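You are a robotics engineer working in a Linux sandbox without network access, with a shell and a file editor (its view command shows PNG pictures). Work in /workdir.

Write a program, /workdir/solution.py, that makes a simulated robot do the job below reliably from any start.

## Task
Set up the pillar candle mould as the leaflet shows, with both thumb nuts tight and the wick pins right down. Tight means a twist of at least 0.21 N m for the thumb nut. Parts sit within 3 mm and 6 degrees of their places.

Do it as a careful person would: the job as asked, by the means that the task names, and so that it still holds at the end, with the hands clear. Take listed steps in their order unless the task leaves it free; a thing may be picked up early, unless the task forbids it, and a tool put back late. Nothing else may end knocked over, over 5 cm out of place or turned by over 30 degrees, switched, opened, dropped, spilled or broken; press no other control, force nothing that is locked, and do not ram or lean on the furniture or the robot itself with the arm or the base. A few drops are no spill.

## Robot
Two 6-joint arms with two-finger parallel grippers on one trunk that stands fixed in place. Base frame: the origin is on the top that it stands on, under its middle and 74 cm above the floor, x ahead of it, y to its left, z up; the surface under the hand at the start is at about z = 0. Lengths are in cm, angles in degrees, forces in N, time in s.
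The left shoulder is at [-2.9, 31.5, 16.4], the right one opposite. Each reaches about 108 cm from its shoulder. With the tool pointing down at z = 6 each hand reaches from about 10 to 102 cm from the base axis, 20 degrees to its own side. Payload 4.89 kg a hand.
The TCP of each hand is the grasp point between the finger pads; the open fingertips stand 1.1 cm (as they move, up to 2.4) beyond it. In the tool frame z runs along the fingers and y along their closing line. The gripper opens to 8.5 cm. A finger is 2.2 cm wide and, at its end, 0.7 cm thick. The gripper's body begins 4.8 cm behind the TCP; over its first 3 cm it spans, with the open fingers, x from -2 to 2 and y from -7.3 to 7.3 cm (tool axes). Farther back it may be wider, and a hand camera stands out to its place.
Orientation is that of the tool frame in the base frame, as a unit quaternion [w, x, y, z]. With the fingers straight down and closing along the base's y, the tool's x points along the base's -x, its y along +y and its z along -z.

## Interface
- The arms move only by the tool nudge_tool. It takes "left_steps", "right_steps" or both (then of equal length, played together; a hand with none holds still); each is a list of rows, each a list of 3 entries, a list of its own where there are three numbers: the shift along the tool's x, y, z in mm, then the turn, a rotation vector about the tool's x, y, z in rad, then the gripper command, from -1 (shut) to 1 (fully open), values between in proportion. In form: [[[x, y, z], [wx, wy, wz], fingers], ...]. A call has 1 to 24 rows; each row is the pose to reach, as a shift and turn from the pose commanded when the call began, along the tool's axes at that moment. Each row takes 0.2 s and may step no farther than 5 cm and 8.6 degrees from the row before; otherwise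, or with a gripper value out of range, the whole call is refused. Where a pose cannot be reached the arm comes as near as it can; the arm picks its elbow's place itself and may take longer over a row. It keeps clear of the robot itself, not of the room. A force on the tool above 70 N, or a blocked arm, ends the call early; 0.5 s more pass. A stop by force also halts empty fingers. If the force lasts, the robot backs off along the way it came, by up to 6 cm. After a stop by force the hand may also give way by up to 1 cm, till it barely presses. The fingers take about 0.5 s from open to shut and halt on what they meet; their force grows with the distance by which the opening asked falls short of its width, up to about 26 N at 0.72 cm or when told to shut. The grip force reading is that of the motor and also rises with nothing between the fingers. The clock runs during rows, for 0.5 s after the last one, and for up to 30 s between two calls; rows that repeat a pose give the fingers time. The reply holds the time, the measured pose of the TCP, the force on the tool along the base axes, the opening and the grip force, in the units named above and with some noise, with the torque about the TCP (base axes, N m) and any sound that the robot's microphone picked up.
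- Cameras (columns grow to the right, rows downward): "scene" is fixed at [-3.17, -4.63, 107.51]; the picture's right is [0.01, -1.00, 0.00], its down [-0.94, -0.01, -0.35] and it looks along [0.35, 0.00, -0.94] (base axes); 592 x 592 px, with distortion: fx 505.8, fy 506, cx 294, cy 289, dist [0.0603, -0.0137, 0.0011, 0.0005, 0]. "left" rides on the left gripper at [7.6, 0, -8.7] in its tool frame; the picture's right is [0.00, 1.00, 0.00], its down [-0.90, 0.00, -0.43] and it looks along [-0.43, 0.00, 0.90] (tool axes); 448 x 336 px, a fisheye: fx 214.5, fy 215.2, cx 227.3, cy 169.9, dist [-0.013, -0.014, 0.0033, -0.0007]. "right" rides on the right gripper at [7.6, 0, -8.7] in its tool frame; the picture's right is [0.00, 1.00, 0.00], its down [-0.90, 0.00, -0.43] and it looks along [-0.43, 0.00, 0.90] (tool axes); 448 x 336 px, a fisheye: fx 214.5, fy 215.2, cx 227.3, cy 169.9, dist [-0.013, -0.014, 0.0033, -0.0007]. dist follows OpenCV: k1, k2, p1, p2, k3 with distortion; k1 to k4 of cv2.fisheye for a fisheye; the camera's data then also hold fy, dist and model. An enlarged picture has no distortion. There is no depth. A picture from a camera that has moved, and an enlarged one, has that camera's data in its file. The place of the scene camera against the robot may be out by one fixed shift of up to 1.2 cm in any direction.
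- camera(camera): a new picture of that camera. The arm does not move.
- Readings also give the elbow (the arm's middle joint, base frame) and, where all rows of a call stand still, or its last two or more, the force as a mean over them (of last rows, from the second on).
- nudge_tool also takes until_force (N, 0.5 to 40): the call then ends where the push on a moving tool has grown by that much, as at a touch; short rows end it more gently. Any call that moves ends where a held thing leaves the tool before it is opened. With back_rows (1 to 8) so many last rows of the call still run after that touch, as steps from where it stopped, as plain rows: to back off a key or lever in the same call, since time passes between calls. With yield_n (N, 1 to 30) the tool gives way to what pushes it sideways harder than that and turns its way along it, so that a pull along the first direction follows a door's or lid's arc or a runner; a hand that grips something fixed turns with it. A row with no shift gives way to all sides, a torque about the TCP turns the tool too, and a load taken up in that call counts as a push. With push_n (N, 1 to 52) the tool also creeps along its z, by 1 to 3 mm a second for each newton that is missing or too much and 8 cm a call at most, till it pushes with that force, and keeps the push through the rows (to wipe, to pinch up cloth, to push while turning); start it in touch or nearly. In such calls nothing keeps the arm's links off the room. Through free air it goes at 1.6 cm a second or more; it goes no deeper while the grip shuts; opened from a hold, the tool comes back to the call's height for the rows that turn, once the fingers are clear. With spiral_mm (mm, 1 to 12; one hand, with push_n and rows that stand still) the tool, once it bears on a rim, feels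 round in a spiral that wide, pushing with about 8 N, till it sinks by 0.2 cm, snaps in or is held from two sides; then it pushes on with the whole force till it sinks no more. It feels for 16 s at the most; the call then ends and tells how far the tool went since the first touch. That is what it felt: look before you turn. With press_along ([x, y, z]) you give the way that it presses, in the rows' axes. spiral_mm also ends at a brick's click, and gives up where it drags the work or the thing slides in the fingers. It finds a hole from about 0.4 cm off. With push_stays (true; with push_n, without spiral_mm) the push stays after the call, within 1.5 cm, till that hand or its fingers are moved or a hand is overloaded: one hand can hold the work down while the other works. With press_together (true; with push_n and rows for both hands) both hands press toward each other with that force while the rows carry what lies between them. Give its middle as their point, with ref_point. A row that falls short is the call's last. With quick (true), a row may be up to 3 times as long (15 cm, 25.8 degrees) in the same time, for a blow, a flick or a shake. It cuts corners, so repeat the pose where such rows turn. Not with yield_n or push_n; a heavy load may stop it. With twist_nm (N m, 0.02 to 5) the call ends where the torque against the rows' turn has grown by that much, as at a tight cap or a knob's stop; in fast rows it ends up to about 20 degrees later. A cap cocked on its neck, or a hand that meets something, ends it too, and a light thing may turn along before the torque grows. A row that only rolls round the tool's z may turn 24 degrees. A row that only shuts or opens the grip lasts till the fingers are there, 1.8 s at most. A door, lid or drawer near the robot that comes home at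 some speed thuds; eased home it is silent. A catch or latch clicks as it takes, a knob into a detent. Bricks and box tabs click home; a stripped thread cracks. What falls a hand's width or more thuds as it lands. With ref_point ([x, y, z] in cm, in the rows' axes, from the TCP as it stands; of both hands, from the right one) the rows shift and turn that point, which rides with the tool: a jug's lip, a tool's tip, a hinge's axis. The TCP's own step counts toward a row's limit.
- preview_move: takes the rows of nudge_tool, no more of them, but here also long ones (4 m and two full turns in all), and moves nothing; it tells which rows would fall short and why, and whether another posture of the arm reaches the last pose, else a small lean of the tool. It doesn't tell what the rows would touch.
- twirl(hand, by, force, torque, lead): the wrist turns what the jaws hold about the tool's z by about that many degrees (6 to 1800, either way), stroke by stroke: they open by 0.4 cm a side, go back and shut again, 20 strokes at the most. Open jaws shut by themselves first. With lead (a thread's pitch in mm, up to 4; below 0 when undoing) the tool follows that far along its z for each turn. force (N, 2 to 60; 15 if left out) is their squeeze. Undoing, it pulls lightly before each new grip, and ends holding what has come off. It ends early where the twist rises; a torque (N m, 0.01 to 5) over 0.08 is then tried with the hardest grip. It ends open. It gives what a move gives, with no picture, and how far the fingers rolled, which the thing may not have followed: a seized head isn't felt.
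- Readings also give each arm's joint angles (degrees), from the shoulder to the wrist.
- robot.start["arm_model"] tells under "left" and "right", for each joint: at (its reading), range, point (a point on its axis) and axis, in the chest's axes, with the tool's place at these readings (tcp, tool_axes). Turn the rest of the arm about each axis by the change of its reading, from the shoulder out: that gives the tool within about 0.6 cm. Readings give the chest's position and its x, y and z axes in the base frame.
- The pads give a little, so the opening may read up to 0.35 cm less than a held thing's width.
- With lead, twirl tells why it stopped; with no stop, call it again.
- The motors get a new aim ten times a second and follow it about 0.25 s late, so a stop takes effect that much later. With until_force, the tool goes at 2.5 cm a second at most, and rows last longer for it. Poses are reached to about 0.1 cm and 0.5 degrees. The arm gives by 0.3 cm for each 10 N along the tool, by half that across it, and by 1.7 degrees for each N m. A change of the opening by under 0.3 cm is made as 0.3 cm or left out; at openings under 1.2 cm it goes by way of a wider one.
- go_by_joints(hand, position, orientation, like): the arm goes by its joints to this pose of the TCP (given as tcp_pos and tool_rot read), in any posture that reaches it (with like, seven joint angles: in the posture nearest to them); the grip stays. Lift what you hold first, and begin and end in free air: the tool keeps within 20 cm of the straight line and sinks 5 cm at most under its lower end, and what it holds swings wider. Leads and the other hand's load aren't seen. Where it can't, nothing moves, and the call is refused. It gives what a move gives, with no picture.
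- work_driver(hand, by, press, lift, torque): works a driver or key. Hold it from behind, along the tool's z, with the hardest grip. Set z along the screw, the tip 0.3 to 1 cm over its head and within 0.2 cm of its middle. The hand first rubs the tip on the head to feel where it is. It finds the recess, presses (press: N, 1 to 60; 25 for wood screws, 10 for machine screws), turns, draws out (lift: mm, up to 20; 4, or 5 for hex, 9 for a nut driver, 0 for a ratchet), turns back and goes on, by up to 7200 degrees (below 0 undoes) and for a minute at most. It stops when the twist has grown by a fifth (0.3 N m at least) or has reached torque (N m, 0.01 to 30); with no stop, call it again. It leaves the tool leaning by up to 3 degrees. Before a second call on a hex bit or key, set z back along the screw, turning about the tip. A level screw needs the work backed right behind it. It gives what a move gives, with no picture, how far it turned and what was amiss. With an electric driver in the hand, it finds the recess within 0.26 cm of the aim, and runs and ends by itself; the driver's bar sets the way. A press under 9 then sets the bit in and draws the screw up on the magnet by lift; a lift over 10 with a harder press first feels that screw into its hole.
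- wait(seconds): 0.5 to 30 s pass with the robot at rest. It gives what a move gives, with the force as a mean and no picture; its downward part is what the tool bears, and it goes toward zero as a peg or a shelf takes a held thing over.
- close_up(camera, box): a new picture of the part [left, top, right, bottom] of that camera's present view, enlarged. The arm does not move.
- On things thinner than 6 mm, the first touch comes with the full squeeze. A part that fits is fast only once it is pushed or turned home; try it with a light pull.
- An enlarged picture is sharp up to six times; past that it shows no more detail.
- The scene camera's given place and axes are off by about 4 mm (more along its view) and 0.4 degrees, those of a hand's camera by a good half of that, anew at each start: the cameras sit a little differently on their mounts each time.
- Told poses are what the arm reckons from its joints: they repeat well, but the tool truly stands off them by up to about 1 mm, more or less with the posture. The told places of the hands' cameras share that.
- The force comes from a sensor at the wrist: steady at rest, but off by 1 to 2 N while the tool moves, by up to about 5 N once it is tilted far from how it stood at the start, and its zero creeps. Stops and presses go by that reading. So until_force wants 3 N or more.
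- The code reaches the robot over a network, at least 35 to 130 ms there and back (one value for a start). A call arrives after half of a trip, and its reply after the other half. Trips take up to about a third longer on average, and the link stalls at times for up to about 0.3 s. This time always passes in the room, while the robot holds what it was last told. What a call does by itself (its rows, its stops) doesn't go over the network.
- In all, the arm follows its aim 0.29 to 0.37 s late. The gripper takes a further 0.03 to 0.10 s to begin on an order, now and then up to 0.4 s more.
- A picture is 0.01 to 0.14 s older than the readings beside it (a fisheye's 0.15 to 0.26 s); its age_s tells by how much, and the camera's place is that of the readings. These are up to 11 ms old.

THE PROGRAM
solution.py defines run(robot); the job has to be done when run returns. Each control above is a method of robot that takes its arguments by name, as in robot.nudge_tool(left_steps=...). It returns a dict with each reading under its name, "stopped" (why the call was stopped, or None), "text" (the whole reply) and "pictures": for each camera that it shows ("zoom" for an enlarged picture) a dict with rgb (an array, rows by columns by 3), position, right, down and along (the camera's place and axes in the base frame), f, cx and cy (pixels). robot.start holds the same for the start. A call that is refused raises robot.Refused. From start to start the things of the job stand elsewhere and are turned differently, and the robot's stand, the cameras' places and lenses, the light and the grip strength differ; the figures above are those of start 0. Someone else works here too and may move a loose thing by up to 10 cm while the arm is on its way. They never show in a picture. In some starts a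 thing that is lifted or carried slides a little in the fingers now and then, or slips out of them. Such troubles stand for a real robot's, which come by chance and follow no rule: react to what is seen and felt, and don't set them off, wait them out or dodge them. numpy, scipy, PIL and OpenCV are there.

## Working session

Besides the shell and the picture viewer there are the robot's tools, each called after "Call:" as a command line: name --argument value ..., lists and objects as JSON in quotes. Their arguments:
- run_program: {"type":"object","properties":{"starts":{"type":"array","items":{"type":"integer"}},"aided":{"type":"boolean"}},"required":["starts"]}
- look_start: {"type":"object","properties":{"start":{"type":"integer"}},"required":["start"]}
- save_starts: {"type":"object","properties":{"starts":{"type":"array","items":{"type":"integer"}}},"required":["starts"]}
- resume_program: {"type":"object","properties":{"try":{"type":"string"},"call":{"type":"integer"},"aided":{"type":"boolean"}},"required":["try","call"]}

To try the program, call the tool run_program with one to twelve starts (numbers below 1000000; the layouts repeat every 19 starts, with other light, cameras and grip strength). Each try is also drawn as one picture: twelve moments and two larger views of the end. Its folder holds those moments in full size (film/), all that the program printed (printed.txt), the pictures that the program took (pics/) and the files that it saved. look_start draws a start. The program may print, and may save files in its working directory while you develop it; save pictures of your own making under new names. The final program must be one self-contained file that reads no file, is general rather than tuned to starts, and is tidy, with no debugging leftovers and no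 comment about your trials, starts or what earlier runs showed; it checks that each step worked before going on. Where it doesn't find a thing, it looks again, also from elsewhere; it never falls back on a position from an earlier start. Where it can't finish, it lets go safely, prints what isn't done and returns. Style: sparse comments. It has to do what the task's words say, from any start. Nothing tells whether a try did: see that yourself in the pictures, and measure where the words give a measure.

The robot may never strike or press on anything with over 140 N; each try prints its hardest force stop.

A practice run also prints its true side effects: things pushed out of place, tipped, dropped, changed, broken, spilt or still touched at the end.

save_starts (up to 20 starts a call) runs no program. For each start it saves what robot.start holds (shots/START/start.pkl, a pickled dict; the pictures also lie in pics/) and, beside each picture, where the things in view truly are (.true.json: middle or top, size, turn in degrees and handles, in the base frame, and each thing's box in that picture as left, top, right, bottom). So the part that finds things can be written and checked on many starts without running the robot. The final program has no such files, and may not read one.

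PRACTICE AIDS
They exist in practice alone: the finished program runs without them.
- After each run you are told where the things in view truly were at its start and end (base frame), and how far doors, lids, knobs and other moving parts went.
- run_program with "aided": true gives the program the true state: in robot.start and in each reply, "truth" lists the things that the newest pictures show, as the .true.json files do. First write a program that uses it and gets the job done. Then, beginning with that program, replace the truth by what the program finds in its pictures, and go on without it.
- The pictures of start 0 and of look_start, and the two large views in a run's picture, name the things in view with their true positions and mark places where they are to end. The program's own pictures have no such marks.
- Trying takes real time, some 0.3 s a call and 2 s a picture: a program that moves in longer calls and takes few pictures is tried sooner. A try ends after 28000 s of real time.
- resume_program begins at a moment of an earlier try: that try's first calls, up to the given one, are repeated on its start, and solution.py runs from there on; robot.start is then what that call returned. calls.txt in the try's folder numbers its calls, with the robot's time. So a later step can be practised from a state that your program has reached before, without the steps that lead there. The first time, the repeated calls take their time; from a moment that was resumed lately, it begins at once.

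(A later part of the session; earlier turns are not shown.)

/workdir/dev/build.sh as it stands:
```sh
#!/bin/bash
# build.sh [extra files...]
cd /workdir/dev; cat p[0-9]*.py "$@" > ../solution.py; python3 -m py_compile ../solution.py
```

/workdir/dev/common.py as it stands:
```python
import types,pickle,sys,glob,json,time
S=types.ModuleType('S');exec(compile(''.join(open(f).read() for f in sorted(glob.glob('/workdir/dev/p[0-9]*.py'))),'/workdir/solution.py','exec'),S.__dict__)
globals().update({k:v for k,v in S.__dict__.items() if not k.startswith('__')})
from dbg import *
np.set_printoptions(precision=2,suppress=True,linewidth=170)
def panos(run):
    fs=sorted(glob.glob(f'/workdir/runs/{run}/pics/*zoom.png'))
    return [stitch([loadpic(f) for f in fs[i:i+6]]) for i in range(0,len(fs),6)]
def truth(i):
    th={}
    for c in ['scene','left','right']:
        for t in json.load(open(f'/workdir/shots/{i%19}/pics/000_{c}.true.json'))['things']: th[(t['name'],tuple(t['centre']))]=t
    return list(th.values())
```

```bash
cd /workdir; sed -n 300,600p dev/p8*.py
```

```text
            if self.travel(*[upright(at + 19 * Z, yaw) for yaw in (0, 45, -45, 90, -90)]):
                self.arm.rest()
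                self.check(thing, seat)

    def free_places(self, thing):
        """Spots with room all round, nearest first."""
        spots = np.mgrid[24:50:2.0, -20:52:2.0, :1].reshape(3, -1).T
        spots = spots[[min(norm((p - a.linkage.shoulder)[:2]) for a in self.arms) > 29 for p in spots]]
        room, radius = np.full(len(spots), 11.0), min(norm(thing.bounds.half[:2]), 5)
        for t in self.known():
            for hull, _ in t.solids:
                distance = hull.distance(apply(inv(t.pose), spots + Z * hull.centre[2] * (t.width is None)
                                               + Z * t.middle[2] * (t.width is not None)))
                if t is self.boards[0]:
                    spots[distance < 0, 2] = BOARD
                    distance = np.where(np.abs(distance) > radius, np.inf, 0)
                room = np.minimum(room, distance)
        cost = norm(spots - thing.middle, axis=1) / 8 - room
        return [spots[k] for k in np.argsort(cost) if room[k] > radius + 2.5]

    def restings(self, thing):
        """Free places (tilt, pose) for the held thing, as upright as the grip allows."""
        arm = self.arm
        spots = self.free_places(thing)[3 * self.troubles:][:40:4]
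        tilts = {"pin": (87, -87, 60, -60), "tube": (0, 90, -90)}.get(thing.kind, (0, 30, -30, 60, -60, 180))
        for tilt, at in product(tilts, spots):
            options = []
            for yaw in range(0, 360, 30):
                T = pose(at) @ turn(Z, yaw) @ turn(Y, tilt) @ pose(-thing.bounds.centre)
                T = thing.resting(T, at[2])
                tool = T @ inv(arm.grip)
                q = arm.linkage.joints(tool) if tool[2, 2] < -0.45 else None
                if q is not None:
                    options.append((apart(arm.tool, tool)[1] + abs(q[5]) / 2, T))
            pitch = 120 if tilt == 180 else 45 if abs(tilt) > 80 else 0
            regrips = [grip_for(thing, p) for p in {pitch, -pitch}]
            for _, T in cheapest(options):
                if (self.ease(thing, T, arm.grip, self.solids()) > 0.5
                        and (0 < abs(tilt) < 80 or any(self.ways(thing, T, grip) for grip in regrips))):
                    yield tilt, T

    def set_down(self):
        """Put the held thing on a free spot, or at worst on what is under it."""
        arm, thing = self.arm, self.arm.load
        height = 1.5 if self.regard() else 5
        for tilt, T in islice(self.restings(thing), 8):
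            if self.travel(shift(z=height) @ T @ inv(arm.grip)):
                if self.regard():
                    arm.go(shift(z=0.8) @ T @ inv(arm.grip), 1.0)
                arm.feel(shift(z=-0.6) @ T @ inv(arm.grip), 4)
                self.release()
                thing.pose = T
                return thing.lose() if 0 < abs(tilt) < 80 else self.update(thing)
        if self.troubles > 2:
            arm.feel(shift(z=-arm.tool[2, 3]) @ arm.tool, 4)
            self.release()
            thing.lose()
        raise Mishap(f"no free place for the {thing.name}")

    def locate(self, thing):
        """Make sure that this thing, the base, and whatever went missing have a pose."""
        if not self.arm.load and thing.last is None and thing.pose is None:
            self.use(self.left if thing in self.parts[:6] else self.right)
        if not self.arm.load and self.arm not in self.surveyed:
            self.survey()
            self.surveyed.add(self.arm)
        for t in (self.base, *self.parts):
            needed = t in (self.base, thing)
            if t.pose is None and t.last is not None and t.kind in ("nut", "pin"):
                self.check_under(t)
            if t.pose is None and (needed or t.last is not None):
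                self.search(t)
                if t.pose is None and needed and not self.arm.load:
                    self.use(self.idle)
                    self.search(t)
                if t.pose is None and needed:
                    raise Mishap(f"the {t.name} is nowhere to be seen")
                t.last = None

    def install(self, thing):
        """One attempt to get a part onto its seat; tells whether it is there."""
        self.locate(thing)
        if thing.seat is not None:
            return True
        if not self.arm.load:
            swept = [t for t in self.loose() if t.middle[2] > 3.5 and t.kind == "tube"
                     and any(norm((t.middle - a.linkage.shoulder)[:2]) < 23.5 for a in self.arms)]
            self.fetch(swept[0] if swept else thing, thing)
        if not self.arm.load:
            return False
        arm, entry = self.arm, self.goals[thing][1]
        for _, T in self.seatings(thing, arm.grip) if arm.load is thing and self.misses < 4 else ():
            if self.travel(shift(z=entry + 2) @ T @ inv(arm.grip)):
                self.insert(thing, T)
                return True
        self.set_down()
        return False

    def facing(self, thing, grip):
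        """The pose of a seated thing that suits this grip, for an arm that has room there."""
        for arm in (self.right, self.left):
            self.use(arm)
            for _, T in self.ways(thing, thing.pose, grip):
                return T
        raise Mishap(f"no room round the {thing.name}")

    def twirl(self, turns, torque):
        """Turn what is between the fingers, for as long as it goes; tells whether it took the torque."""
        arm, calls = self.arm, int(np.ceil(abs(turns) / 3.3))
        for _ in range(calls):
            arm.read(self.robot.twirl(hand=arm.side, by=360 * turns / calls, torque=torque,
                                      lead=THREAD * np.sign(turns)))
            arm.opening = arm.gap
            if arm.stopped:
                break
        return "torque asked" in (arm.stopped or "")

    def screw(self, nut, turns, torque):
        """Turn a nut on its stud; tells whether it has come down on the bar and taken the torque."""
        if not self.install(nut):
            return False
        grip, seat = grip_for(nut, 0), nut.seat
        self.approach(nut, self.facing(nut, grip), grip)
        arm, held = self.arm, self.twirl(turns, torque)
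        arm.go(arm.tool @ shift(z=-HOVER), 1.5)
        arm.rest()
        self.update(self.base, 0.3)
        sunk = min(seat[2, 3] - RIM - BAR, np.inf if held else turns * THREAD / 10)
        nut.pose = shift(z=-sunk) @ self.base.pose @ seat
        nut.pose, quality = self.watch(nut, (0.1, 0.1, 0.4, 0.5, 0.5, 15))
        nut.seat = inv(self.base.pose) @ nut.pose
        if quality < SURE:
            nut.lose()
            raise Mishap("the thumb nut isn't on its stud")
        if held and nut.seat[2, 3] > RIM + BAR + 0.38:
            self.unscrew(nut)
            raise Mishap("the thumb nut bound on its thread")
        return held

    def unscrew(self, nut):
        grip = grip_for(nut, 0)
        self.approach(nut, self.facing(nut, grip), grip)
        self.twirl(-3, 2 * TIGHT)
        self.arm.fingers(nut.width + PLAY)
        nut.seat = None

    def push_down(self, pin):
        """Press a pin home with the shut fingers; tells whether its head is on the bar."""
        if not self.install(pin):
            return False
        grip = inv(upright((0, 0, PIN)) @ shift(z=-tip(0)))
        pin.seat = shift(z=-DROP) @ self.goals[pin][0]
        pin.pose = self.base.pose @ pin.seat
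        seat = inv(self.base.pose) @ self.facing(pin, grip)
        arm = self.arm
        arm.opening = 4
        self.reach(shift(z=4) @ self.base.pose @ seat @ inv(grip))
        arm.rest()
        T = self.aim(pin, seat)
        tool = T @ inv(grip)
        arm.fingers(0)
        arm.go(shift(z=2.2) @ tool, 1.0)
        arm.feel(shift(z=-0.4) @ tool)
        for force in (15, 30, 52):
            arm.press(-Z, force)
            short = arm.tool[2, 3] - tool[2, 3]
            if short < 0.12:
                break
        arm.go(shift(z=4) @ tool, 1.5)
        arm.fingers(4)
        arm.rest()
        pin.pose = shift(z=short) @ T
        pin.pose, quality = self.watch(pin, (0.2, 0.2, 0.4, 2, 2, 0))
        if quality < THERE:
            pin.lose()
            raise Mishap("the wick pin isn't in its hole")
        if short > 0.2 or not pin.alike(pin.pose, T, 0.4, 6):
            pin.seat = None
            raise Mishap("the wick pin won't go right down")
        return True

    def recover(self):
        """Get the hand clear after a mishap."""
        arm = self.arm
        try:
            arm.rest()
        except Mishap:
            pass
        if not arm.load and arm.opening < 1:
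            arm.fingers(arm.gap + 3)
        self.lift()

    def persist(self, what, action, *arguments):
        """Repeat an action till it tells that it has worked; tells whether it did."""
        troubled, self.troubles = False, 0
        for _ in range(ATTEMPTS):
            try:
                if troubled:
                    self.recover()
                troubled = False
                if action(*arguments):
                    return True
            except (Mishap, self.robot.Refused) as mishap:
                print(f"{what}: {mishap}")
                troubled = True
                self.troubles += 1
        return False

    def begin(self):
        self.use(self.left)
        return True

    def run_down(self, nut):
        """Turn a nut nearly down: drawn tight ahead of the other, it would lever the bar up."""
        return self.screw(nut, 6, SNUG) or nut.seat is not None

    def finish(self):
        if self.arm.load:
            self.set_down()
        self.park()
        return True

    def steps(self):
        first, second = self.nuts
        yield "making room", self.begin
        for thing in [*self.seals, *self.tubes, self.bar, *self.nuts]:
            yield "placing the " + thing.name, self.install, thing
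        yield "running a thumb nut down", self.run_down, first
        for nut, torque in [(second, SNUG), (first, TIGHT), (second, TIGHT), (first, TIGHT)]:
            yield "tightening the thumb nuts", self.screw, nut, 9.9, torque
        for pin, mould in zip(self.pins, MOULDS):
            yield f"setting the {mould[0]} tube's wick pin", self.push_down, pin


def run(robot):
    job = Job(robot)
    steps = list(job.steps())
    while steps and job.persist(*steps[0]):
        steps.pop(0)
    if not job.persist("drawing back", job.finish):
        steps.append(("drawing back",))
    if steps:
        print("Not done: " + ", ".join(dict.fromkeys(step[0] for step in steps)) + ".")
    else:
        print("The mould is set up.")
```

```bash
cd /workdir; cat dev/p0*.py dev/p1*.py dev/p2*.py; cat dev/x_log.py
```

```text
from functools import cached_property, lru_cache
from itertools import islice, product, takewhile

import cv2
import numpy as np
from scipy.spatial import ConvexHull
from scipy.spatial.transform import Rotation

# Lengths are in cm, angles in degrees, poses are 4 x 4 matrices.

X, Y, Z = np.eye(3)
inv = np.linalg.inv
norm = np.linalg.norm


def unit(v):
    v = np.asarray(v, float)
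    return v / (norm(v, axis=-1, keepdims=True) + 1e-12)


def pose(at=(0, 0, 0), axes=np.eye(3)):
    T = np.eye(4)
    T[:3, :3], T[:3, 3] = axes, at
    return T


def shift(x=0.0, y=0.0, z=0.0):
    return pose((x, y, z))


def turn(axis, degrees):
    return pose(axes=cv2.Rodrigues(unit(axis) * np.radians(degrees))[0])


def twist(d):
    """The pose made of a shift d[:3] and a rotation vector d[3:]."""
    return pose(d[:3], cv2.Rodrigues(np.array(d[3:], float))[0])


def untwist(T):
    return np.r_[T[:3, 3], Rotation.from_matrix(T[:3, :3]).as_rotvec()]


def apply(T, points):
    return points @ T[:3, :3].T + T[:3, 3]


def angle(a, b):
    return np.degrees(np.arccos(np.clip(np.dot(unit(a), unit(b)), -1, 1)))


def apart(A, B):
    """Distance and angle between two poses."""
    d = untwist(inv(A) @ B)
    return norm(d[:3]), np.degrees(norm(d[3:]))


def heading(T):
    return np.degrees(np.arctan2(T[1, 0], T[0, 0]))


def about(T, motion):
    """T after a motion given in base axes about T's own origin."""
    return pose(T[:3, 3] + motion[:3, 3], motion[:3, :3] @ T[:3, :3])


def align(a, b):
    """The smallest turn that takes direction a to direction b."""
    axis = np.cross(a, b)
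    if norm(axis) < 1e-9:
        axis = np.cross(a, (0.6, 0.48, 0.64))
    return turn(axis, angle(a, b))


# ---------------------------------------------------------------- shapes

ROUND = 36
SMOOTH, CREASE, HOLLOW = range(3)


def polygon(sides):
    """Outline by half width, with flats facing along y."""
    a = (np.arange(sides) + 0.5) * 2 * np.pi / sides + np.pi / 2
    return lambda r: np.c_[np.cos(a), np.sin(a)] * r / np.cos(np.pi / sides)


def oblong(length, width, corner):
    """Outline of a rounded rectangle by its outward offset."""
    a = np.radians((np.arange(4)[:, None] * 90 + np.linspace(0, 90, 4)).ravel())
    signs = np.repeat([[1, 1], [-1, 1], [-1, -1], [1, -1]], 4, axis=0)
    centres = signs * [length / 2 - corner, width / 2 - corner]
    return lambda r: centres + np.c_[np.cos(a), np.sin(a)] * (corner + r)


class Hull:
    """A convex solid."""

    def __init__(self, points):
        self.points = np.asarray(points, float)
        planes = np.unique(ConvexHull(self.points).equations.round(5), axis=0)
        self.normals, self.offsets = planes[:, :3], planes[:, 3]
        low, high = self.points.min(0), self.points.max(0)
        self.centre, self.half = (low + high) / 2, (high - low) / 2

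    def distance(self, points):
        return (points @ self.normals.T + self.offsets).max(axis=-1)

    def at_least(self, points):
        """The distance to the box round it."""
        return norm(np.maximum(np.abs(points - self.centre) - self.half, 0), axis=-1)

    def hides(self, points, eye, grow):
        a = points @ self.normals.T + self.offsets - grow
        b = eye @ self.normals.T + self.offsets - grow
        t = a / np.where(np.abs(a - b) < 1e-9, 1e-9, a - b)
        enter = np.where(a > b, t, 0).max(axis=1).clip(0, None)
        leave = np.where(a < b, t, 1).min(axis=1).clip(None, 1)
        return enter < leave


def box(x, y, z):
    return Hull([(a, b, c) for a in x for b in y for c in z])


class Shape:
    """Samples along the edges of a thing, and convex solids that fill it."""

    def __init__(self, step):
        self.step = step
        self.rows = np.zeros((0, 14))
        self.hulls = []

    def edge(self, a, b, face1, face2, sort, weight):
        n = max(1, round(norm(b - a) / self.step))
        points = a + (np.arange(n)[:, None] + 0.5) / n * (b - a)
        share = min(1.0, norm(b - a) / n / self.step)
        rest = np.r_[unit(b - a), face1, face2, sort, weight * share]
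        self.rows = np.vstack([self.rows, np.c_[points, np.tile(rest, (n, 1))]])

    def loft(self, outline, profile, at=(0, 0), ends=(-Z, Z), solid=True, sides=1.0):
        """Sweep a profile of (radius, height, weight of that edge) round an outline."""
        rings = [np.c_[outline(r) + at, np.full(len(outline(r)), z)] for r, z, _ in profile]
        along = np.roll(rings[0], -1, axis=0) - rings[0]
        faces = [unit(np.cross(along, b - a)) for a, b in zip(rings, rings[1:])]
        caps = [np.tile(e, (len(along), 1)) for e in ends]
        beside = [caps[0], *faces, caps[1]]
        count = len(along)
        for i, ring in enumerate(rings):
            for k in range(count if profile[i][2] else 0):
                a, b = beside[i][k], beside[i + 1][k]
                sort = HOLLOW if np.cross(a, b) @ along[k] > 1e-6 else CREASE
                self.edge(ring[k], ring[(k + 1) % count], a, b, sort, profile[i][2])
        for i, face in enumerate(faces):
            upright = abs(face[0, 2]) < 0.3 and profile[i + 1][1] - profile[i][1] > 0.3
            for k in range(count if upright and sides else 0):
                self.edge(rings[i][k], rings[i + 1][k], face[k - 1], face[k],
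                          CREASE if count <= 6 else SMOOTH, sides)
        if solid:
            self.hulls.append(Hull(np.vstack(rings)))
        return self

    def hole(self, outline, radius, height, at=(0, 0), up=1, weight=1.0):
        return self.loft(outline, [(radius, height, weight)], at, (up * Z, up * Z), solid=False)

    def plus(self, other, T):
        """This shape together with another one at pose T."""
        both, rows = Shape(self.step), other.rows.copy()
        rows[:, :12] = (rows[:, :12].reshape(-1, 3) @ T[:3, :3].T).reshape(-1, 12)
        rows[:, :3] += T[:3, 3]
        both.rows = np.vstack([self.rows, rows])
        both.hulls = self.hulls + [Hull(apply(T, h.points)) for h in other.hulls]
        return both

    @cached_property
    def sparse(self):
        """A few of the samples."""
        rows = self.rows[np.random.default_rng(0).permutation(len(self.rows))]
        smooth = rows[:, 12] == SMOOTH
        share = min(1, 200 / (~smooth).sum())
        return np.vstack([part[:int(share * len(part))] for part in (rows[smooth], rows[~smooth])])

    def seen(self, eye, rows=None):
        """The edge samples that an eye at this place (in the shape's frame) sees."""
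        rows = self.rows if rows is None else rows
        to_eye = eye - rows[:, :3]
        front1 = (rows[:, 6:9] * to_eye).sum(1) > 0
        front2 = (rows[:, 9:12] * to_eye).sum(1) > 0
        shows = [front1 != front2, front1 | front2, front1 & front2]
        rows = rows[np.choose(rows[:, 12].astype(int), shows)]
        for hull in self.hulls:
            rows = rows[~hull.hides(rows[:, :3], eye, -0.02)]
        return rows

# ---------------------------------------------------------------- arms

DOWN = pose(axes=np.diag([-1.0, 1.0, -1.0]))
UPPER_ARM, FOREARM, WRIST_OFFSET, WRIST, HAND = 42.5, 39.2, 13.4, 10.0, 24.2
OPEN = 8.5


def upright(at, yaw=0.0, pitch=0.0):
    """A tool pose with the fingers down; at yaw 0 the camera looks along x."""
    return pose(at) @ turn(Z, yaw) @ DOWN @ turn(Y, pitch)


def tip(gap):
    """How far the fingertips stand beyond the TCP."""
    return np.sqrt(5.7 ** 2 - (gap / 2 - 0.6) ** 2) - 3.28


@lru_cache(maxsize=None)
def hand(gap):
    """Boxes round the hand in the tool frame; the camera's come last."""
    t, h = tip(gap), gap / 2
    fingers = [box((-x, x), (s * y0, s * y1), z) for s in (-1, 1) for x, y0, y1, z in [
        (1.1, h, h + 0.7, (t - 3.8, t)),
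        (0.8, h + 0.7, h + 1.3, (t - 3.8, t - 0.65)),
        (1.4, h + 0.2, h + 3.3, (t - 5.8, t - 3.8)),
        (1.9, h + 0.2, 5.3 + h / 2, (-4.8, -3.0))]]
    return fingers + [box((-2, 2), (-7.3, 7.3), (-10, -4.8)),
                      box((-3.8, 3.8), (-3.8, 3.8), (-17, -10)),
                      box((-5.3, -3), (-2, 2), (-12, -8.2)),
                      box((3, 8), (-1.3, 1.3), (-14, -11)),
                      box((6.4, 9.9), (-1.5, 1.5), (-11.8, -8.4))]


class Linkage:
    """Kinematics of one arm in its elbow-up, wrist-down posture."""

    def __init__(self, start, side):
        model = start["arm_model"][side]
        self.shoulder = np.add(model["point"][0], start["chest position"])
        self.sign = 1 if side == "left" else -1
        self.limits = np.delete(model["range"], 2, axis=0) + [4, -4]

    def frame(self, j1):
        a = np.radians(-self.sign * j1)
        return np.array([np.cos(a), np.sin(a), 0]), np.array([-np.sin(a), np.cos(a), 0])

    def joints(self, T):
        """The joint angles for this tool pose, or None."""
        z = T[:3, 2]
        w = T[:3, 3] - HAND * z - self.shoulder
        if np.hypot(w[0], w[1]) < WRIST_OFFSET + 3:
            return None
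        along = np.sqrt(w[0] ** 2 + w[1] ** 2 - WRIST_OFFSET ** 2)
        j1 = -np.degrees(self.sign * np.arctan2(w[1], w[0]) + np.arctan2(WRIST_OFFSET, along))
        e, n = self.frame(j1)
        if abs(z @ n) > 0.93:
            return None
        axis = unit(np.cross(z, n))
        a, b = along - WRIST * (axis @ e), w[2] - WRIST * axis[2]
        bend = (a * a + b * b - UPPER_ARM ** 2 - FOREARM ** 2) / (2 * UPPER_ARM * FOREARM)
        if abs(bend) > 0.97:
            return None
        j3 = np.arccos(bend)
        j2 = np.arctan2(a, b) - np.arctan2(FOREARM * np.sin(j3), UPPER_ARM + FOREARM * bend)
        j4 = j2 + j3 - np.arctan2(-axis[2], axis @ e)
        j5 = np.pi / 2 + self.sign * np.arcsin(z @ n)
        j6 = np.arctan2(self.sign * np.cross(axis, T[:3, 0]) @ z, -axis @ T[:3, 0])
        q = np.r_[j1, np.degrees([j2, j3, j4, j5, j6])]
        return q if ((q > self.limits[:, 0]) & (q < self.limits[:, 1])).all() else None

    def chain(self, q):
        """The tool pose, and the links as (start, end, radius), at these joint angles."""
        e, n = self.frame(q[0])
        side = -self.sign * n
        j2, j23, a, j5, j6 = np.radians([q[1], q[1] + q[2], q[1] + q[2] - q[3], q[4] - 90, q[5]])
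        elbow = self.shoulder + UPPER_ARM * (np.sin(j2) * e + np.cos(j2) * Z)
        wrist = elbow + FOREARM * (np.sin(j23) * e + np.cos(j23) * Z)
        axis = np.cos(a) * e - np.sin(a) * Z
        centre = wrist + WRIST_OFFSET * side + WRIST * axis
        z = np.cos(j5) * np.cross(n, axis) + self.sign * np.sin(j5) * n
        x = -np.cos(j6) * axis + self.sign * np.sin(j6) * np.cross(z, axis)
        links = [(self.shoulder * [1, 1, 0], self.shoulder, 7.0),
                 (self.shoulder, self.shoulder + 14 * side, 8.6),
                 (self.shoulder + 13.8 * side, elbow + 13.8 * side, 6.0),
                 (elbow + 16 * side, elbow, 6.5),
                 (elbow, wrist, 5.0),
                 (wrist - 2 * side, wrist + 15 * side, 4.8),
                 (centre - 12 * axis, centre, 4.8),
                 (centre - 2 * z, centre + 7 * z, 4.5)]
        return pose(centre + HAND * z, np.c_[x, np.cross(z, x), z]), links



# ---- dev only
import pickle, time, os, traceback
from PIL import Image
np.set_printoptions(precision=2, suppress=True, linewidth=170)
LOG = dict(n=0, truth=None, t=0, call=0, t0=time.time())
def things_of(r):
    t = r.get('truth')
    return (t['things'] if isinstance(t, dict) else t) or []
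class Spy:
    def __init__(s, robot):
        s.r = robot; s.start = robot.start; s.Refused = robot.Refused
    def __getattr__(s, name):
        def f(**k):
            r = getattr(s.r, name)(**k); LOG['call'] += 1
            if 'truth' in r: LOG['truth'] = things_of(r)
            LOG['t'] = r.get('t', LOG['t'])
            side = k.get('hand') or ('left' if 'left_steps' in k else 'right')
            snd = {a: b for a, b in r.items() if 'sound' in a or 'hear' in a}
            odd = [l for l in r['text'].split('\n') if any(w in l for w in ('sound', 'thud', 'click', 'crack', 'heard'))]
            if odd: say('!! sound', odd)
            if name == 'twirl' or r.get('stopped') or 'push_n' in k or 'twist_nm' in k or snd:
                say('   ', name, {a: b for a, b in k.items() if 'steps' not in a and a != 'press_along'}, '->', (r.get('stopped') or '')[:(200 if name == 'twirl' else 90)], '|',
                    ' '.join(l for l in r['text'].split('\n') if not l.startswith(('left_', 'right_', 'chest', 't:')))[:400] if name == 'twirl' else '', snd or '',
                    r.get(side + '_tcp_pos'), r.get(side + '_contact_force'), r.get(side + '_finger_gap'))
            return r
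        return f
def say(*a):
    with open('log.txt', 'a') as f: print(f"[{LOG['call']} {LOG['t']:.0f}s]", *a, file=f)
_print = print
def print(*a, **k):
    _print(*a, **k)
    if 'file' not in k: say('!!', *a)
def show(T): return f"({T[0,3]:.2f},{T[1,3]:.2f},{T[2,3]:.2f}) y{heading(T):.0f} t{angle(T[:3,2],Z):.1f}"
def error(thing, T):
    tr = [t for t in (LOG['truth'] or []) if 'centre' in t and thing.name.split()[0] in t['name'] and thing.name.split()[-1] in t['name']]
    mid = apply(T, thing.bounds.centre)
    if not tr: return ''
    t = min(tr, key=lambda t: norm(mid - t['centre']))
    return f"err {mid - t['centre']} tt{t.get('tilt', 0)}"
def overlay(views, items, k=1):
    LOG['n'] += 1
    for j, v in enumerate(views):
        im = np.ascontiguousarray(v.rgb.copy())
        for shape, T, blinds in items:
            t = trace(shape, T, v, 0, blinds)
            if t:
                for p, s in zip(t['uv'], agreement(t['offset'], t['strength'])):
                    cv2.circle(im, (int(p[0] * 16), int(p[1] * 16)), 14, (0, 255, 0) if s > .4 else (255, 0, 0), -1, cv2.LINE_AA, 4)
        Image.fromarray(im).save(f"v{LOG['n']:03d}_{j}.jpg", quality=80)
    return LOG['n']
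def wrap(cls, name):
    def deco(g):
        f = getattr(cls, name); setattr(cls, name, lambda s, *a, **k: g(f, s, *a, **k))
    return deco
@wrap(Arm, 'look')
def _(f, s, *a, **k):
    LOG['view'] = f(s, *a, **k); return LOG['view']
@wrap(Bench, 'watch')
def _(f, s, thing, *a, **k):
    T, q = f(s, thing, *a, **k)
    say(f"#{overlay([LOG['view']], [(thing.shape, T, s.blinds(thing))])} watch", thing.name, show(T), f'q={q:.2f}', 'mv', np.array(apart(thing.pose, T)), error(thing, T))
    return T, q
@wrap(Job, 'regard')
def _(f, s, *a, **k):
    g = s.arm.grip; t = s.arm.load; r = f(s, *a, **k); T = t.pose
    if t in s.seals:
        S_ = s.arm.tool @ np.diag([1, min(1, s.arm.gap / t.width), 1, 1]) @ inv(s.arm.tool); T = S_ @ T
    say(f"#{overlay([LOG['view']], [(t.shape, T, s.blinds(t))])} regard", t.name, show(T), f"q={score(t.shape, T, [LOG['view']], s.blinds(t)):.2f} gap {s.arm.gap}",
        'dg', untwist(inv(g) @ s.arm.grip) * [1, 1, 1, 57, 57, 57], error(t, T))
    return r
@wrap(Bench, 'identify')
def _(f, s, things, sketches, *a, **k):
    miss = [t for t in things if t.pose is None]; t0 = time.process_time(); res = f(s, things, sketches, *a, **k)
    views = [x.view for x in sketches]
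    for t in miss:
        say('  identify', t.name, 'MISSING' if t.pose is None else f'{show(t.pose)} q={score(t.distant, t.pose, views, s.blinds(t), 1.5):.2f} ' + error(t, t.pose))
    if any(t.width for t in miss):
        say(f"#{overlay(views, [(t.distant, t.pose, s.blinds(t)) for t in s.known()])} identified cpu {time.process_time() - t0:.0f}", [t.name for t in res])
    return res
@wrap(Bench, 'calibrate')
def _(f, s):
    f(s); say('calibrated', s.arm.side, untwist(s.arm.mount) * [1, 1, 1, 57, 57, 57], show(s.base.pose), error(s.base, s.base.pose))
@wrap(Job, 'take')
def _(f, s, thing, T, grip):
    say('TAKE', s.arm.side, thing.name, show(T), f'lean {lean(grip):.0f}'); return f(s, thing, T, grip)
@wrap(Job, 'insert')
def _(f, s, thing, T):
    say('INSERT', thing.name, show(T)); return f(s, thing, T)
@wrap(Job, 'set_down')
def _(f, s):
    say('SET DOWN', s.arm.load.name); return f(s)
@wrap(Job, 'persist')
def _(f, s, what, *a):
    try: pickle.dump(dict(things=[(t.pose, t.seat, t.last) for t in (s.base, *s.parts, *s.props)], mounts=[(x.mount, x.calibrated, x.parked) for x in s.arms], arm=s.arm.side), open(f"state{LOG['call']}.pkl", 'wb'))
    except Exception: pass
    say('==', what, f"real {time.time() - LOG['t0']:.0f} cpu {time.process_time():.0f}"); return f(s, what, *a)
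_run = run
def run(robot):
    try: _run(Spy(robot))
    except Exception: say(traceback.format_exc()); raise
    say('END', f"real {time.time() - LOG['t0']:.0f} cpu {time.process_time():.0f}")
```

```bash
cd /workdir; cat dev/p3*.py
```

```text
# ---------------------------------------------------------------- pictures

class View:
    """A picture, its camera, and the solids (pose, hull) known to block its sight."""

    def __init__(self, picture, mount, blinds=()):
        self.picture, self.mount, self.blinds = picture, mount, list(blinds)
        axes = np.c_[picture["right"], picture["down"], picture["along"]]
        self.told = pose(picture["position"], Rotation.from_matrix(axes).as_matrix())
        self.rgb = np.asarray(picture["rgb"])
        self.f = picture["f"]
        self.tone = np.log(cv2.GaussianBlur(self.rgb.astype(np.float32), (0, 0), 0.8) + 25)

    @property
    def camera(self):
        return self.told @ self.mount

    def lens(self, q):
        return lens(self.picture, q)

    def project(self, points):
        return self.lens(apply(inv(self.camera), points))

    def inside(self, uv, margin=4):
        h, w = self.rgb.shape[:2]
        return ((uv > margin) & (uv < [w - 1 - margin, h - 1 - margin])).all(axis=-1)

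    def clear(self, points, blinds=()):
        """Which of these points are in the picture with nothing known in front."""
        ok = self.inside(self.project(points))
        for T, hull in [*self.blinds, *blinds]:
            if ok.any():
                back = inv(T)
                ok[ok] = ~hull.hides(apply(back, points[ok]), apply(back, self.camera[:3, 3]), 0.04)
        return ok

    def edges(self, uv, normal, reach, keep=6):
        """Offsets and strengths of the best edges along each normal."""
        s = np.arange(-reach - 2, reach + 3, dtype=np.float32)
        lines = []
        for side in (-2.0, 0.0, 2.0):
            at = uv + side * normal[:, ::-1] * [1, -1]
            grid = (at[:, None] + s[None, :, None] * normal[:, None]).astype(np.float32)
            lines.append(cv2.remap(self.tone, grid, None, cv2.INTER_LINEAR,
                                   borderMode=cv2.BORDER_REPLICATE))
        mean = sum(lines) / 3
        g = norm(mean[:, 2:] - mean[:, :-2], axis=2) / 2
        cross = norm(lines[2] - lines[0], axis=2)[:, 2:-2] / 4
        a, b, c = g[:, :-2], g[:, 1:-1], g[:, 2:]
        sharp = np.clip(b - 1.5 * cross, 0, None)
        strength = np.where((b > a) & (b >= c), sharp ** 2 / (sharp ** 2 + EDGE ** 2), 0)
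        offset = s[2:-2] + np.clip(0.5 * (a - c) / (a - 2 * b + c - 1e-9), -0.5, 0.5)
        best = np.argsort(-strength, axis=1)[:, :keep]
        return np.take_along_axis(offset, best, 1), np.take_along_axis(strength, best, 1)


EDGE = 0.025


def lens(picture, q):
    """Pixels of points given in the camera's frame."""
    if picture.get("model") == "fisheye":
        r = np.hypot(q[..., 0], q[..., 1]) + 1e-9
        t = np.arctan2(r, q[..., 2]).clip(0, 1.5)
        k = picture["dist"]
        scale = t * (1 + k[0] * t ** 2 + k[1] * t ** 4 + k[2] * t ** 6 + k[3] * t ** 8) / r
    else:
        scale = 1 / np.maximum(q[..., 2], 1e-3)
    focal = [picture["f"], picture.get("fy", picture["f"])]
    return q[..., :2] * scale[..., None] * focal + [picture["cx"], picture["cy"]]


def stitch(tiles, f=520.0):
    """One wide picture from enlarged ones that were taken from the same place."""
    spans = np.array([[-t["cx"], -t["cy"], t["rgb"].shape[1] - t["cx"], t["rgb"].shape[0] - t["cy"]]
                      for t in tiles]) / np.array([[t["f"]] for t in tiles])
    low, high = spans[:, :2].min(0).clip(-1.15), spans[:, 2:].max(0).clip(None, 1.15)
    size = tuple(int(n) for n in (high - low) * f)
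    cx, cy = -low * f
    total, cover = np.zeros((size[1], size[0], 3), np.float32), np.zeros(size[::-1], np.float32)
    for t in tiles:
        k = f / t["f"]
        M = np.array([[k, 0, cx - k * t["cx"]], [0, k, cy - k * t["cy"]]])
        ramps = [np.minimum(np.arange(n), np.arange(n)[::-1]).clip(0, 40) for n in t["rgb"].shape[:2]]
        weight = cv2.warpAffine(np.outer(*ramps).astype(np.float32), M, size)
        total += weight[..., None] * cv2.warpAffine(np.asarray(t["rgb"], np.float32), M, size,
                                                    borderMode=cv2.BORDER_REPLICATE)
        cover += weight
    rgb = (total / (cover[..., None] + 1e-6)).round().astype(np.uint8)
    return dict(tiles[len(tiles) // 2], rgb=rgb, f=f, cx=cx, cy=cy, valid=cover > 0)


def trace(shape, T, view, reach, blinds=()):
    """Look for the edges of a shape at pose T: per sample, how its pixel moves across the edge
    with the shape's pose and with the camera's mount, and the edges that lie near."""
    camera = view.camera
    rows = shape.seen(apply(inv(T), camera[:3, 3]))
    rows = rows[view.clear(apply(T, rows[:, :3]), blinds)]
    if len(rows) < 4:
        return None
    world = apply(T, rows[:, :3])
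    q = apply(inv(camera), world)
    uv = view.lens(q)
    slope = np.stack([(view.lens(q + 0.01 * e) - uv) / 0.01 for e in (X, Y, Z)], axis=2)
    tangent = np.einsum("nij,nj->ni", slope, rows[:, 3:6] @ (camera[:3, :3].T @ T[:3, :3]).T)
    scale = view.f / norm(q, axis=1)
    normal = unit(tangent[:, ::-1] * [1, -1])
    pull = np.einsum("ni,nij->nj", normal, slope)
    outward = pull @ camera[:3, :3].T
    pixels = int(np.clip(reach * np.median(scale), 3, 45))
    offset, strength = view.edges(uv, normal, pixels)
    return dict(rows=rows, uv=uv, normal=normal, offset=offset, strength=strength, pixels=pixels,
                weight=rows[:, 13] * np.minimum(1, norm(tangent, axis=1) / scale),
                by_pose=np.c_[outward, np.cross(world - T[:3, 3], outward)],
                by_mount=-np.c_[pull, np.cross(q, pull)])


def agreement(miss, strength, width=1.2):
    return (strength * np.exp(-0.5 * (miss / width) ** 2)).max(axis=-1)


def settle(J, traces, spread, moved, chains=24):
    """The step that best lays the samples on edges, under a prior of this spread.
    Several chains start from different guesses, as parallel edges give false optima."""
    offset, strength, weight = stack(traces, "offset", "strength", "weight")
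    width, lean = np.mean([t["pixels"] for t in traces]), moved / spread
    J = (J * spread).astype(np.float32)
    offset, strength = offset.astype(np.float32), strength.astype(np.float32)
    d = np.random.default_rng(0).normal(size=(chains, len(spread))) * width / 1.5
    d /= np.maximum(np.sqrt((J ** 2).mean(0)), width / 1.5) * np.sqrt(len(spread) / 3)
    d[:2] = 0
    first = np.full(chains, max(1.5, width / 4))
    first[0] = max(1.5, width / 2)
    trust = 60 / max(weight.sum(), 60)
    for k in np.linspace(1, 0, 12):
        sigma = (first ** k * 0.9 ** (1 - k)).astype(np.float32)[:, None, None]
        miss = offset - (d.astype(np.float32) @ J.T)[:, :, None]
        near = strength * np.exp(-0.5 * (miss / sigma) ** 2)
        near /= near.sum(2, keepdims=True) + 0.1
        w = near.sum(2) * weight * trust / sigma[:, 0] ** 2
        b = ((near * offset).sum(2) * weight * trust / sigma[:, 0] ** 2) @ J - lean
        A = (w[:, None] * J.T) @ J + np.eye(len(spread))
        d = np.linalg.solve(A, b[:, :, None])[:, :, 0]
    gain = agreement(offset - (d @ J.T)[:, :, None], strength) @ weight * trust
    return d[np.argmax(gain - 0.25 * ((d + lean) ** 2).sum(1))] * spread


def stack(traces, *keys):
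    return [np.concatenate([t[k] for t in traces]) for k in keys]


def fit(shape, T, views, spread, reaches=(0.6, 0.25, 0.1), blinds=(), axes=np.eye(3), pivot=None):
    """Fit a shape's pose to the edges in these views. spread is the doubt of the guess T: three
    shifts along the given axes and three turns about them at the pivot. Gives the pose and a score."""
    spread = np.maximum(np.r_[spread[:3], np.radians(spread[3:])], 1e-5)
    frame, moved = np.kron(np.eye(2), axes), np.zeros(6)
    if pivot is not None:
        frame[:3, 3:] = np.cross(axes.T, T[:3, 3] - pivot).T
    for reach in reaches:
        traces = [t for t in (trace(shape, T, v, reach, blinds) for v in views) if t]
        if not traces:
            return T, 0.0
        d = settle(stack(traces, "by_pose")[0] @ frame, traces, spread, moved)
        T, moved = about(T, twist(frame @ d)), moved + d
    return T, score(shape, T, views, blinds)


def fit_mount(shape, T, views, blinds):
    """Fit a shape that stands on the table together with the mount that these views share."""
    spread = np.r_[0.5, 0.5, 0.03, np.radians([0.1, 0.1, 1.5]), 0.3, 0.3, 0.3, np.radians([0.3] * 3)]
    mount, moved = views[0].mount, np.zeros(12)
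    for reach in (0.8, 0.5, 0.25, 0.1, 0.1):
        traces = [t for t in (trace(shape, T, v, reach, blinds) for v in views) if t]
        if not traces:
            break
        d = settle(np.hstack(stack(traces, "by_pose", "by_mount")), traces, spread, moved)
        T, mount, moved = about(T, twist(d[:6])), mount @ twist(d[6:]), moved + d
        for view in views:
            view.mount = mount
    return T, mount, min(score(shape, T, [v], blinds) for v in views)


def score(shape, T, views, blinds=(), slack=0.0):
    """The share of the shape's visible edges that the pictures bear out.
    Each picture may be off by slack pixels."""
    traces = [t for t in (trace(shape, T, v, 0, blinds) for v in views) if t]
    shifts = np.unique(slack * np.mgrid[-1:1.1:0.5, -1:1.1:0.5].reshape(2, -1).T, axis=0)
    borne = [max(agreement(t["offset"] - (t["normal"] @ s)[:, None], t["strength"]) @ t["weight"] for s in shifts)
             for t in traces]
    return float(sum(borne) / (sum(t["weight"].sum() for t in traces) + 3))
## context 5
parks fixed, travel via aloft, route detour, lifted(), restings(); mock OK on all layouts.
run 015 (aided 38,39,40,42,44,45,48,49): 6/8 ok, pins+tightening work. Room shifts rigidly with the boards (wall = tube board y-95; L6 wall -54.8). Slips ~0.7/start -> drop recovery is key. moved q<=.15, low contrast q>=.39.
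```

```bash
cd /workdir/dev; cat runmock.sh; cat mock.py; cat mc.py; cat sub.py
```

```text
cd /workdir/dev
f(){ grep -v unreach | uniq -c | cut -c7-200 | sed 's/R:clba R:thnu[/0-9]* R:thnu[/0-9]* R:wipi[/0-9]* R:wipi[/0-9]* R:wipi.*/ok/'; }
( (timeout 250 python3 -u mock.py 0 1 2 3 4 5 6 7 8 9 2>&1;  SEED=1 timeout 120 python3 -u mock.py 5 7 12 14 15 16 2>&1) | f > /tmp/o1 & (timeout 250 python3 -u mock.py 10 11 12 13 14 15 16 17 18 2>&1; SEED=2 timeout 120 python3 -u mock.py 5 7 12 14 15 16 2>&1) | f > /tmp/o2; wait); cat /tmp/o1 /tmp/o2 | head -60
from common import *
exec(open('/workdir/dev/x_aid.py').read().split('def note(')[0]+'def from_truth('+open('/workdir/dev/x_aid.py').read().split('def from_truth(')[1],S.__dict__)
def true_poses(i,job,rng=None):
    P={};th=[t for t in truth(i) if 'size' in t]
    names={'mould leaflet':'leaflet','laundry basket':'basket'}
    for t in th:
        name=names.get(t['name'],t['name'].replace(' mould tube',' tube'))
        for k in (job.base,*job.parts,*job.props):
            if k.name==name and k not in P:
                yaw=t['yaw']+(180 if k is job.base else 90 if k in job.props else 0);R=turn(Z,yaw);tl=t.get('tilt',0)
                P[k]=pose(t['centre'])@R@pose(-k.bounds.centre)
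                if k in job.props or k is job.base:P[k][2,3]=0
                if tl>5:P[k]=(t,tl)
                break
    if job.boards[1] not in P: P[job.boards[1]]=pose(P[job.bar][:3,3]*[1,1,0]-[0,8,0])
    if job.boards[0] not in P:
        c=P[job.boards[1]][:3,3];P[job.boards[0]]=pose((c[0],c[1]+57,0))
    for k,v in P.items():
        if isinstance(v,tuple):
            t,tl=v;c=np.array(t['centre'])
            if k.kind=='tube': R=turn(Z,np.random.default_rng(i+SEED).uniform(0,180) if SEED else t['yaw'])@turn(X,90)
            else:
                d=c[:2]-P[job.boards[0]][:2,3];d=np.array([np.sign(d[0]),0,0]) if abs(d[0])-14>abs(d[1])-12 else np.array([0,np.sign(d[1]),0])
                R=turn(np.cross(Z,d),tl)
            P[k]=pose(c)@R@pose(-k.bounds.centre)
    for k in job.props[:2]:
        if k not in P:P[k]=pose((57,0,0) if k.name=='leaflet' else (P[job.props[0]][0,3]+1.5,max(41.5,P[job.props[0]][1,3]+38),0))
    return P
class Robot:
    class Refused(Exception):pass
    def __init__(s,i):
        s.start=pickle.load(open(f'/workdir/shots/{i}/start.pkl','rb'));s.r={k:v for k,v in s.start.items()};s.t=0
    def nudge_tool(s,**k):
        j=s.job;a=j.arm;rows=k[a.side+'_steps'];last=np.eye(4)
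        for d,w,g in rows:
            T=twist(np.r_[np.array(d)/10,w]);x=apart(last,T);assert x[0]<=5 and x[1]<=8.6,x;last=T
        T=a.tool@last;s.t+=.2*len(rows)+.5
        if 'until_force' in k and a.load and a.load.kind!='pin': T=shift(z=.4)@T
        if 'until_force' in k and a.opening==0 and not a.load: T=shift(z=.4)@T
        q=a.linkage.joints(T)
        if q is None: print('   unreachable',T[:3,3]);q=a.q
        x=Rotation.from_matrix(T[:3,:3]).as_quat()
        s.r.update({a.side+'_tcp_pos':T[:3,3].tolist(),a.side+'_tool_rot':[x[3],*x[:3]],a.side+'_joint angles':np.insert(q,2,0),a.side+'_finger_gap':a.load.width if a.load else a.opening})
        if a.load:s.P[a.load]=T@a.grip
        return s.r
    def wait(s,**k):s.t+=.5;return s.r
    def twirl(s,**k):
        return dict(s.r,stopped='the twist torque asked')
class M(Job):
    def watch(s,t,*a,**k):
        return t.twin(s.robot.P[t],t.pose) if t.seat is None and t.fold<30 and not t.flips else t.pose,.8
    def review(s,t):pass
    def regard(s):pass
    def glance(s,L,height=33):
        r=[1 for x,y,yaw in L if s.travel(upright((x,y,height),yaw))]
        if len(r)<len(L):s.o.append(f'views{len(r)}/{len(L)}')
        class K: view=types.SimpleNamespace()
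        return [K for _ in r]
    def identify(s,things,sk,area=None):
        for t in things:
            if t.pose is None:t.pose=s.robot.P[t]
        return []
    def calibrate(s):
        at=np.r_[s.base.pose[:2,3].clip((24,-12),(38,10)),24]
        for yaw in (0,100,-100):s.reach(upright(at,yaw*s.arm.linkage.sign))
        s.arm.calibrated=True
    def take(s,t,T,g):
        s.o.append(f'{"" if s.arm is s.left else "R:"}{t.name[:2]}{t.kind[:2]}'+(f'/{lean(g):.0f}' if lean(g)>1 else ''));Job.take(s,t,T,g)
    def set_down(s):
        t=s.arm.load;Job.set_down(s);s.o.append(f'>({t.middle[0]:.0f},{t.middle[1]:.0f})')
SEED=int(os.environ.get('SEED',0)) if (os:=__import__('os')) else 0
if __name__=='__main__':
  for i in map(int,sys.argv[1:]):
    r=Robot(i);j=r.job=M(r);r.P=true_poses(i,j);j.o=[];t0=time.time()
    for st in [*j.steps(),('end',j.finish)]:
        if not j.persist(*st):print('STUCK',st[0]);break
    print(i,f'cpu {time.time()-t0:.0f} t {r.t:.0f}',' '.join(j.o),flush=True)
from mock import *
# mc.py layout...: share of dropped poses near the base that no arm can take
rng=np.random.default_rng(1)
def staged(i,k):
    r=Robot(i);j=r.job=M(r);r.P=true_poses(i,j);j.o=[];j.begin()
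    for t,T in r.P.items(): t.pose=T
    for a in j.arms: a.calibrated=True
    for t in j.parts[:k]:
        t.seat=j.goals[t][0] if t not in j.nuts or k<9 else shift(z=-.6)@j.goals[t][0];t.pose=j.base.pose@t.seat
    j.use(j.right);j.use(j.left);j.park()
    return j
def drop(j,t):
    while True:
        p=np.r_[rng.uniform(-18,18),rng.uniform(-9,9),0]
        tilt=rng.choice({'nut':[0,180,45,90],'seal':[0,180],'tube':[0,90,90],'pin':[87],'bar':[0,90]}[t.kind])
        T=j.base.pose@pose(p)@turn(Z,rng.uniform(0,360))@turn(X,tilt)@pose(-t.bounds.centre)
        on=abs(p[0])<13.4 and abs(p[1])<4.4
        T=t.resting(T,PLATE if on else 0);pts=apply(T,t.shape.rows[::3,:3])
        if all(h.distance(apply(inv(k.pose),pts)).min()>0.02 for k in j.known(t) for h,_ in k.solids): return T,p,tilt
if __name__=='__main__':
  for k in map(int,sys.argv[1].split(',')):
    n=nd=0;bad=[];t0=time.time()
    for i in map(int,sys.argv[3:]):
        j=staged(i,k);t=j.parts[k]
        for _ in range(int(sys.argv[2])):
            t.pose,p,tilt=drop(j,t);n+=1;ok=False;first=True
            for tries in range(3):
                for a in j.arms:
                    j.arm=a
                    if j.plan(t,True): ok=True;break
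                if ok:break
                nd+=first;first=False
                for a in j.arms:
                    j.arm=a;keep=t.pose,a.tool,a.q,a.gap,dict(j.robot.r);j.moved=None
                    t.lose=lambda:None
                    d=j.drag(t);a.tool,a.q,a.gap=keep[1:4];j.robot.r=keep[4];a.opening=OPEN
                    if d:
                        q=apply(inv(j.base.pose),t.middle);t.pose=t.resting(t.pose,PLATE if abs(q[0])<13.4 and abs(q[1])<4.4 else 0);break
                else: break
            if not ok: bad.append(f'L{i}({p[0]:.1f},{p[1]:.1f})t{tilt}d{tries}')
    print(t.name,f'{len(bad)}/{nd}/{n} cpu {time.time()-t0:.0f}',*bad[:14],flush=True)
def sub(f,a,b):
    f='/workdir/dev/'+f;s=open(f).read(); assert s.count(a)==1,(f,a,s.count(a)); open(f,'w').write(s.replace(a,b))
```

```bash
cd /workdir/dev; sed -i 's/def regard(s):pass/def regard(s):return True/; s/def identify(s,things,sk,area=None):/def identify(s,things,sk,area=None,fallen=False):/' mock.py; cat common.py | head -20; ./build.sh; time bash runmock.sh
```

```text
import types,pickle,sys,glob,json,time
S=types.ModuleType('S');exec(compile(''.join(open(f).read() for f in sorted(glob.glob('/workdir/dev/p[0-9]*.py'))),'/workdir/solution.py','exec'),S.__dict__)
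globals().update({k:v for k,v in S.__dict__.items() if not k.startswith('__')})
from dbg import *
np.set_printoptions(precision=2,suppress=True,linewidth=170)
def panos(run):
    fs=sorted(glob.glob(f'/workdir/runs/{run}/pics/*zoom.png'))
    return [stitch([loadpic(f) for f in fs[i:i+6]]) for i in range(0,len(fs),6)]
def truth(i):
    th={}
    for c in ['scene','left','right']:
        for t in json.load(open(f'/workdir/shots/{i%19}/pics/000_{c}.true.json'))['things']: th[(t['name'],tuple(t['centre']))]=t
    return list(th.values())
1 0 cpu 11 t 482 rose/10 hese/10 sqse rotu hetu sqtu ok
1 1 cpu 15 t 512 rose/10 hese sqse rotu hetu sqtu/45 >(34,50) sqtu ok
1 2 cpu 15 t 525 rotu/20 >(36,46) rose hese sqse rotu hetu sqtu ok
1 3 cpu 12 t 501 rotu/20 >(24,14) rose/20 hese sqse rotu hetu sqtu ok
1 4 cpu 13 t 530 rotu/30 >(34,50) rose/10 hese sqse rotu hetu sqtu ok
1 STUCK placing the square tube
1 5 cpu 26 t 437 rotu/45 >(42,4) rose/30 hese sqse/10 rotu hetu views0/3 views0/3 views0/3 views0/3 views0/3 views0/3 views0/3 views0/3 views0/3 views0/3 views0/3
1 6 cpu 59 t 548 rotu/45 >(24,2) rose/30 hese sqse/10 rotu hetu sqtu views2/3 clba thnu thnu wipi/10 wipi/20 wipi/10
1 7 cpu 19 t 558 rose/20 hese sqse rotu/45 >(34,50) rotu hetu sqtu/70 >(32,14) sqtu/30 ok
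1 8 cpu 14 t 506 rotu/20 >(36,48) rose hese/30 sqse rotu hetu sqtu ok
1 9 cpu 13 t 520 rotu/30 >(40,-8) rose/20 hese sqse rotu hetu sqtu ok
1 5 cpu 14 t 562 rotu/45 >(42,4) rose/30 hese sqse/10 rotu hetu sqtu/90 >(36,50) sqtu/45 >(36,50) sqtu ok
1 7 cpu 14 t 551 rose/20 hese sqse rotu/55 >(38,48) rotu hetu sqtu/45 >(32,14) sqtu ok
1 12 cpu 13 t 535 rotu/20 >(34,50) rose/10 hese sqse rotu hetu sqtu/45 >(40,50) sqtu ok
1 14 cpu 14 t 559 rose/10 hese sqse rotu/45 >(24,10) rotu hetu sqtu/70 >(36,44) sqtu/45 >(36,44) sqtu ok
1 15 cpu 16 t 571 rose hese sqtu >(34,50) sqse rotu/90 >(48,8) rotu/45 >(48,8) rotu hetu sqtu ok
1 16 cpu 21 t 536 rose/45 >(30,16) rose hese sqse rotu/55 >(42,18) rotu hetu sqtu ok
1 10 cpu 15 t 580 rotu/10 >(24,16) rose/20 hese hetu >(34,20) sqse rotu hetu sqtu/90 >(30,20) sqtu/45 >(30,20) sqtu ok
1 11 cpu 13 t 517 rotu/20 >(36,42) rose hese sqse/10 rotu hetu sqtu ok
1 12 cpu 15 t 558 rotu/20 >(34,50) rose/10 hese sqse rotu hetu sqtu/70 >(40,50) sqtu/45 >(40,50) sqtu ok
1 13 cpu 12 t 513 rotu/10 >(36,44) rose hese sqse rotu hetu sqtu ok
1 14 cpu 14 t 560 rose/10 hese sqse rotu/55 >(24,10) rotu hetu sqtu/70 >(36,44) sqtu/45 >(36,44) sqtu ok
1 15 cpu 16 t 570 rose hese sqtu >(34,50) sqse rotu/90 >(48,8) rotu/45 >(48,8) rotu hetu sqtu ok
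1 16 cpu 23 t 545 rose/45 >(30,16) rose hese sqse rotu/45 >(42,18) rotu hetu sqtu ok
1 17 cpu 12 t 492 rose hese sqse rotu hetu sqtu ok
1 18 cpu 11 t 516 rotu >(36,48) rose/30 hese sqse rotu hetu sqtu ok
1 5 cpu 15 t 561 rotu/45 >(42,4) rose/30 hese sqse/10 rotu hetu sqtu/90 >(36,50) sqtu/45 >(36,50) sqtu ok
1 7 cpu 21 t 590 rose/20 hese sqse rotu/70 >(40,-20) R:rotu/45 >(40,-20) R:rotu hetu sqtu/55 >(32,14) sqtu ok
1 12 cpu 14 t 536 rotu/20 >(34,50) rose/10 hese sqse rotu hetu sqtu/45 >(40,50) sqtu ok
1 14 cpu 14 t 586 rose/10 hese sqse rotu/90 >(24,10) rotu/45 >(24,10) rotu hetu sqtu/70 >(36,44) sqtu/45 >(36,44) sqtu ok
1 15 cpu 12 t 544 rose hese sqtu >(34,50) sqse rotu/45 >(48,8) rotu hetu sqtu ok
1 16 cpu 14 t 532 rose/45 >(30,16) rose hese sqse rotu/55 >(42,18) rotu hetu sqtu ok
real	4m52.838s
user	8m33.891s
sys	0m0.536s
```

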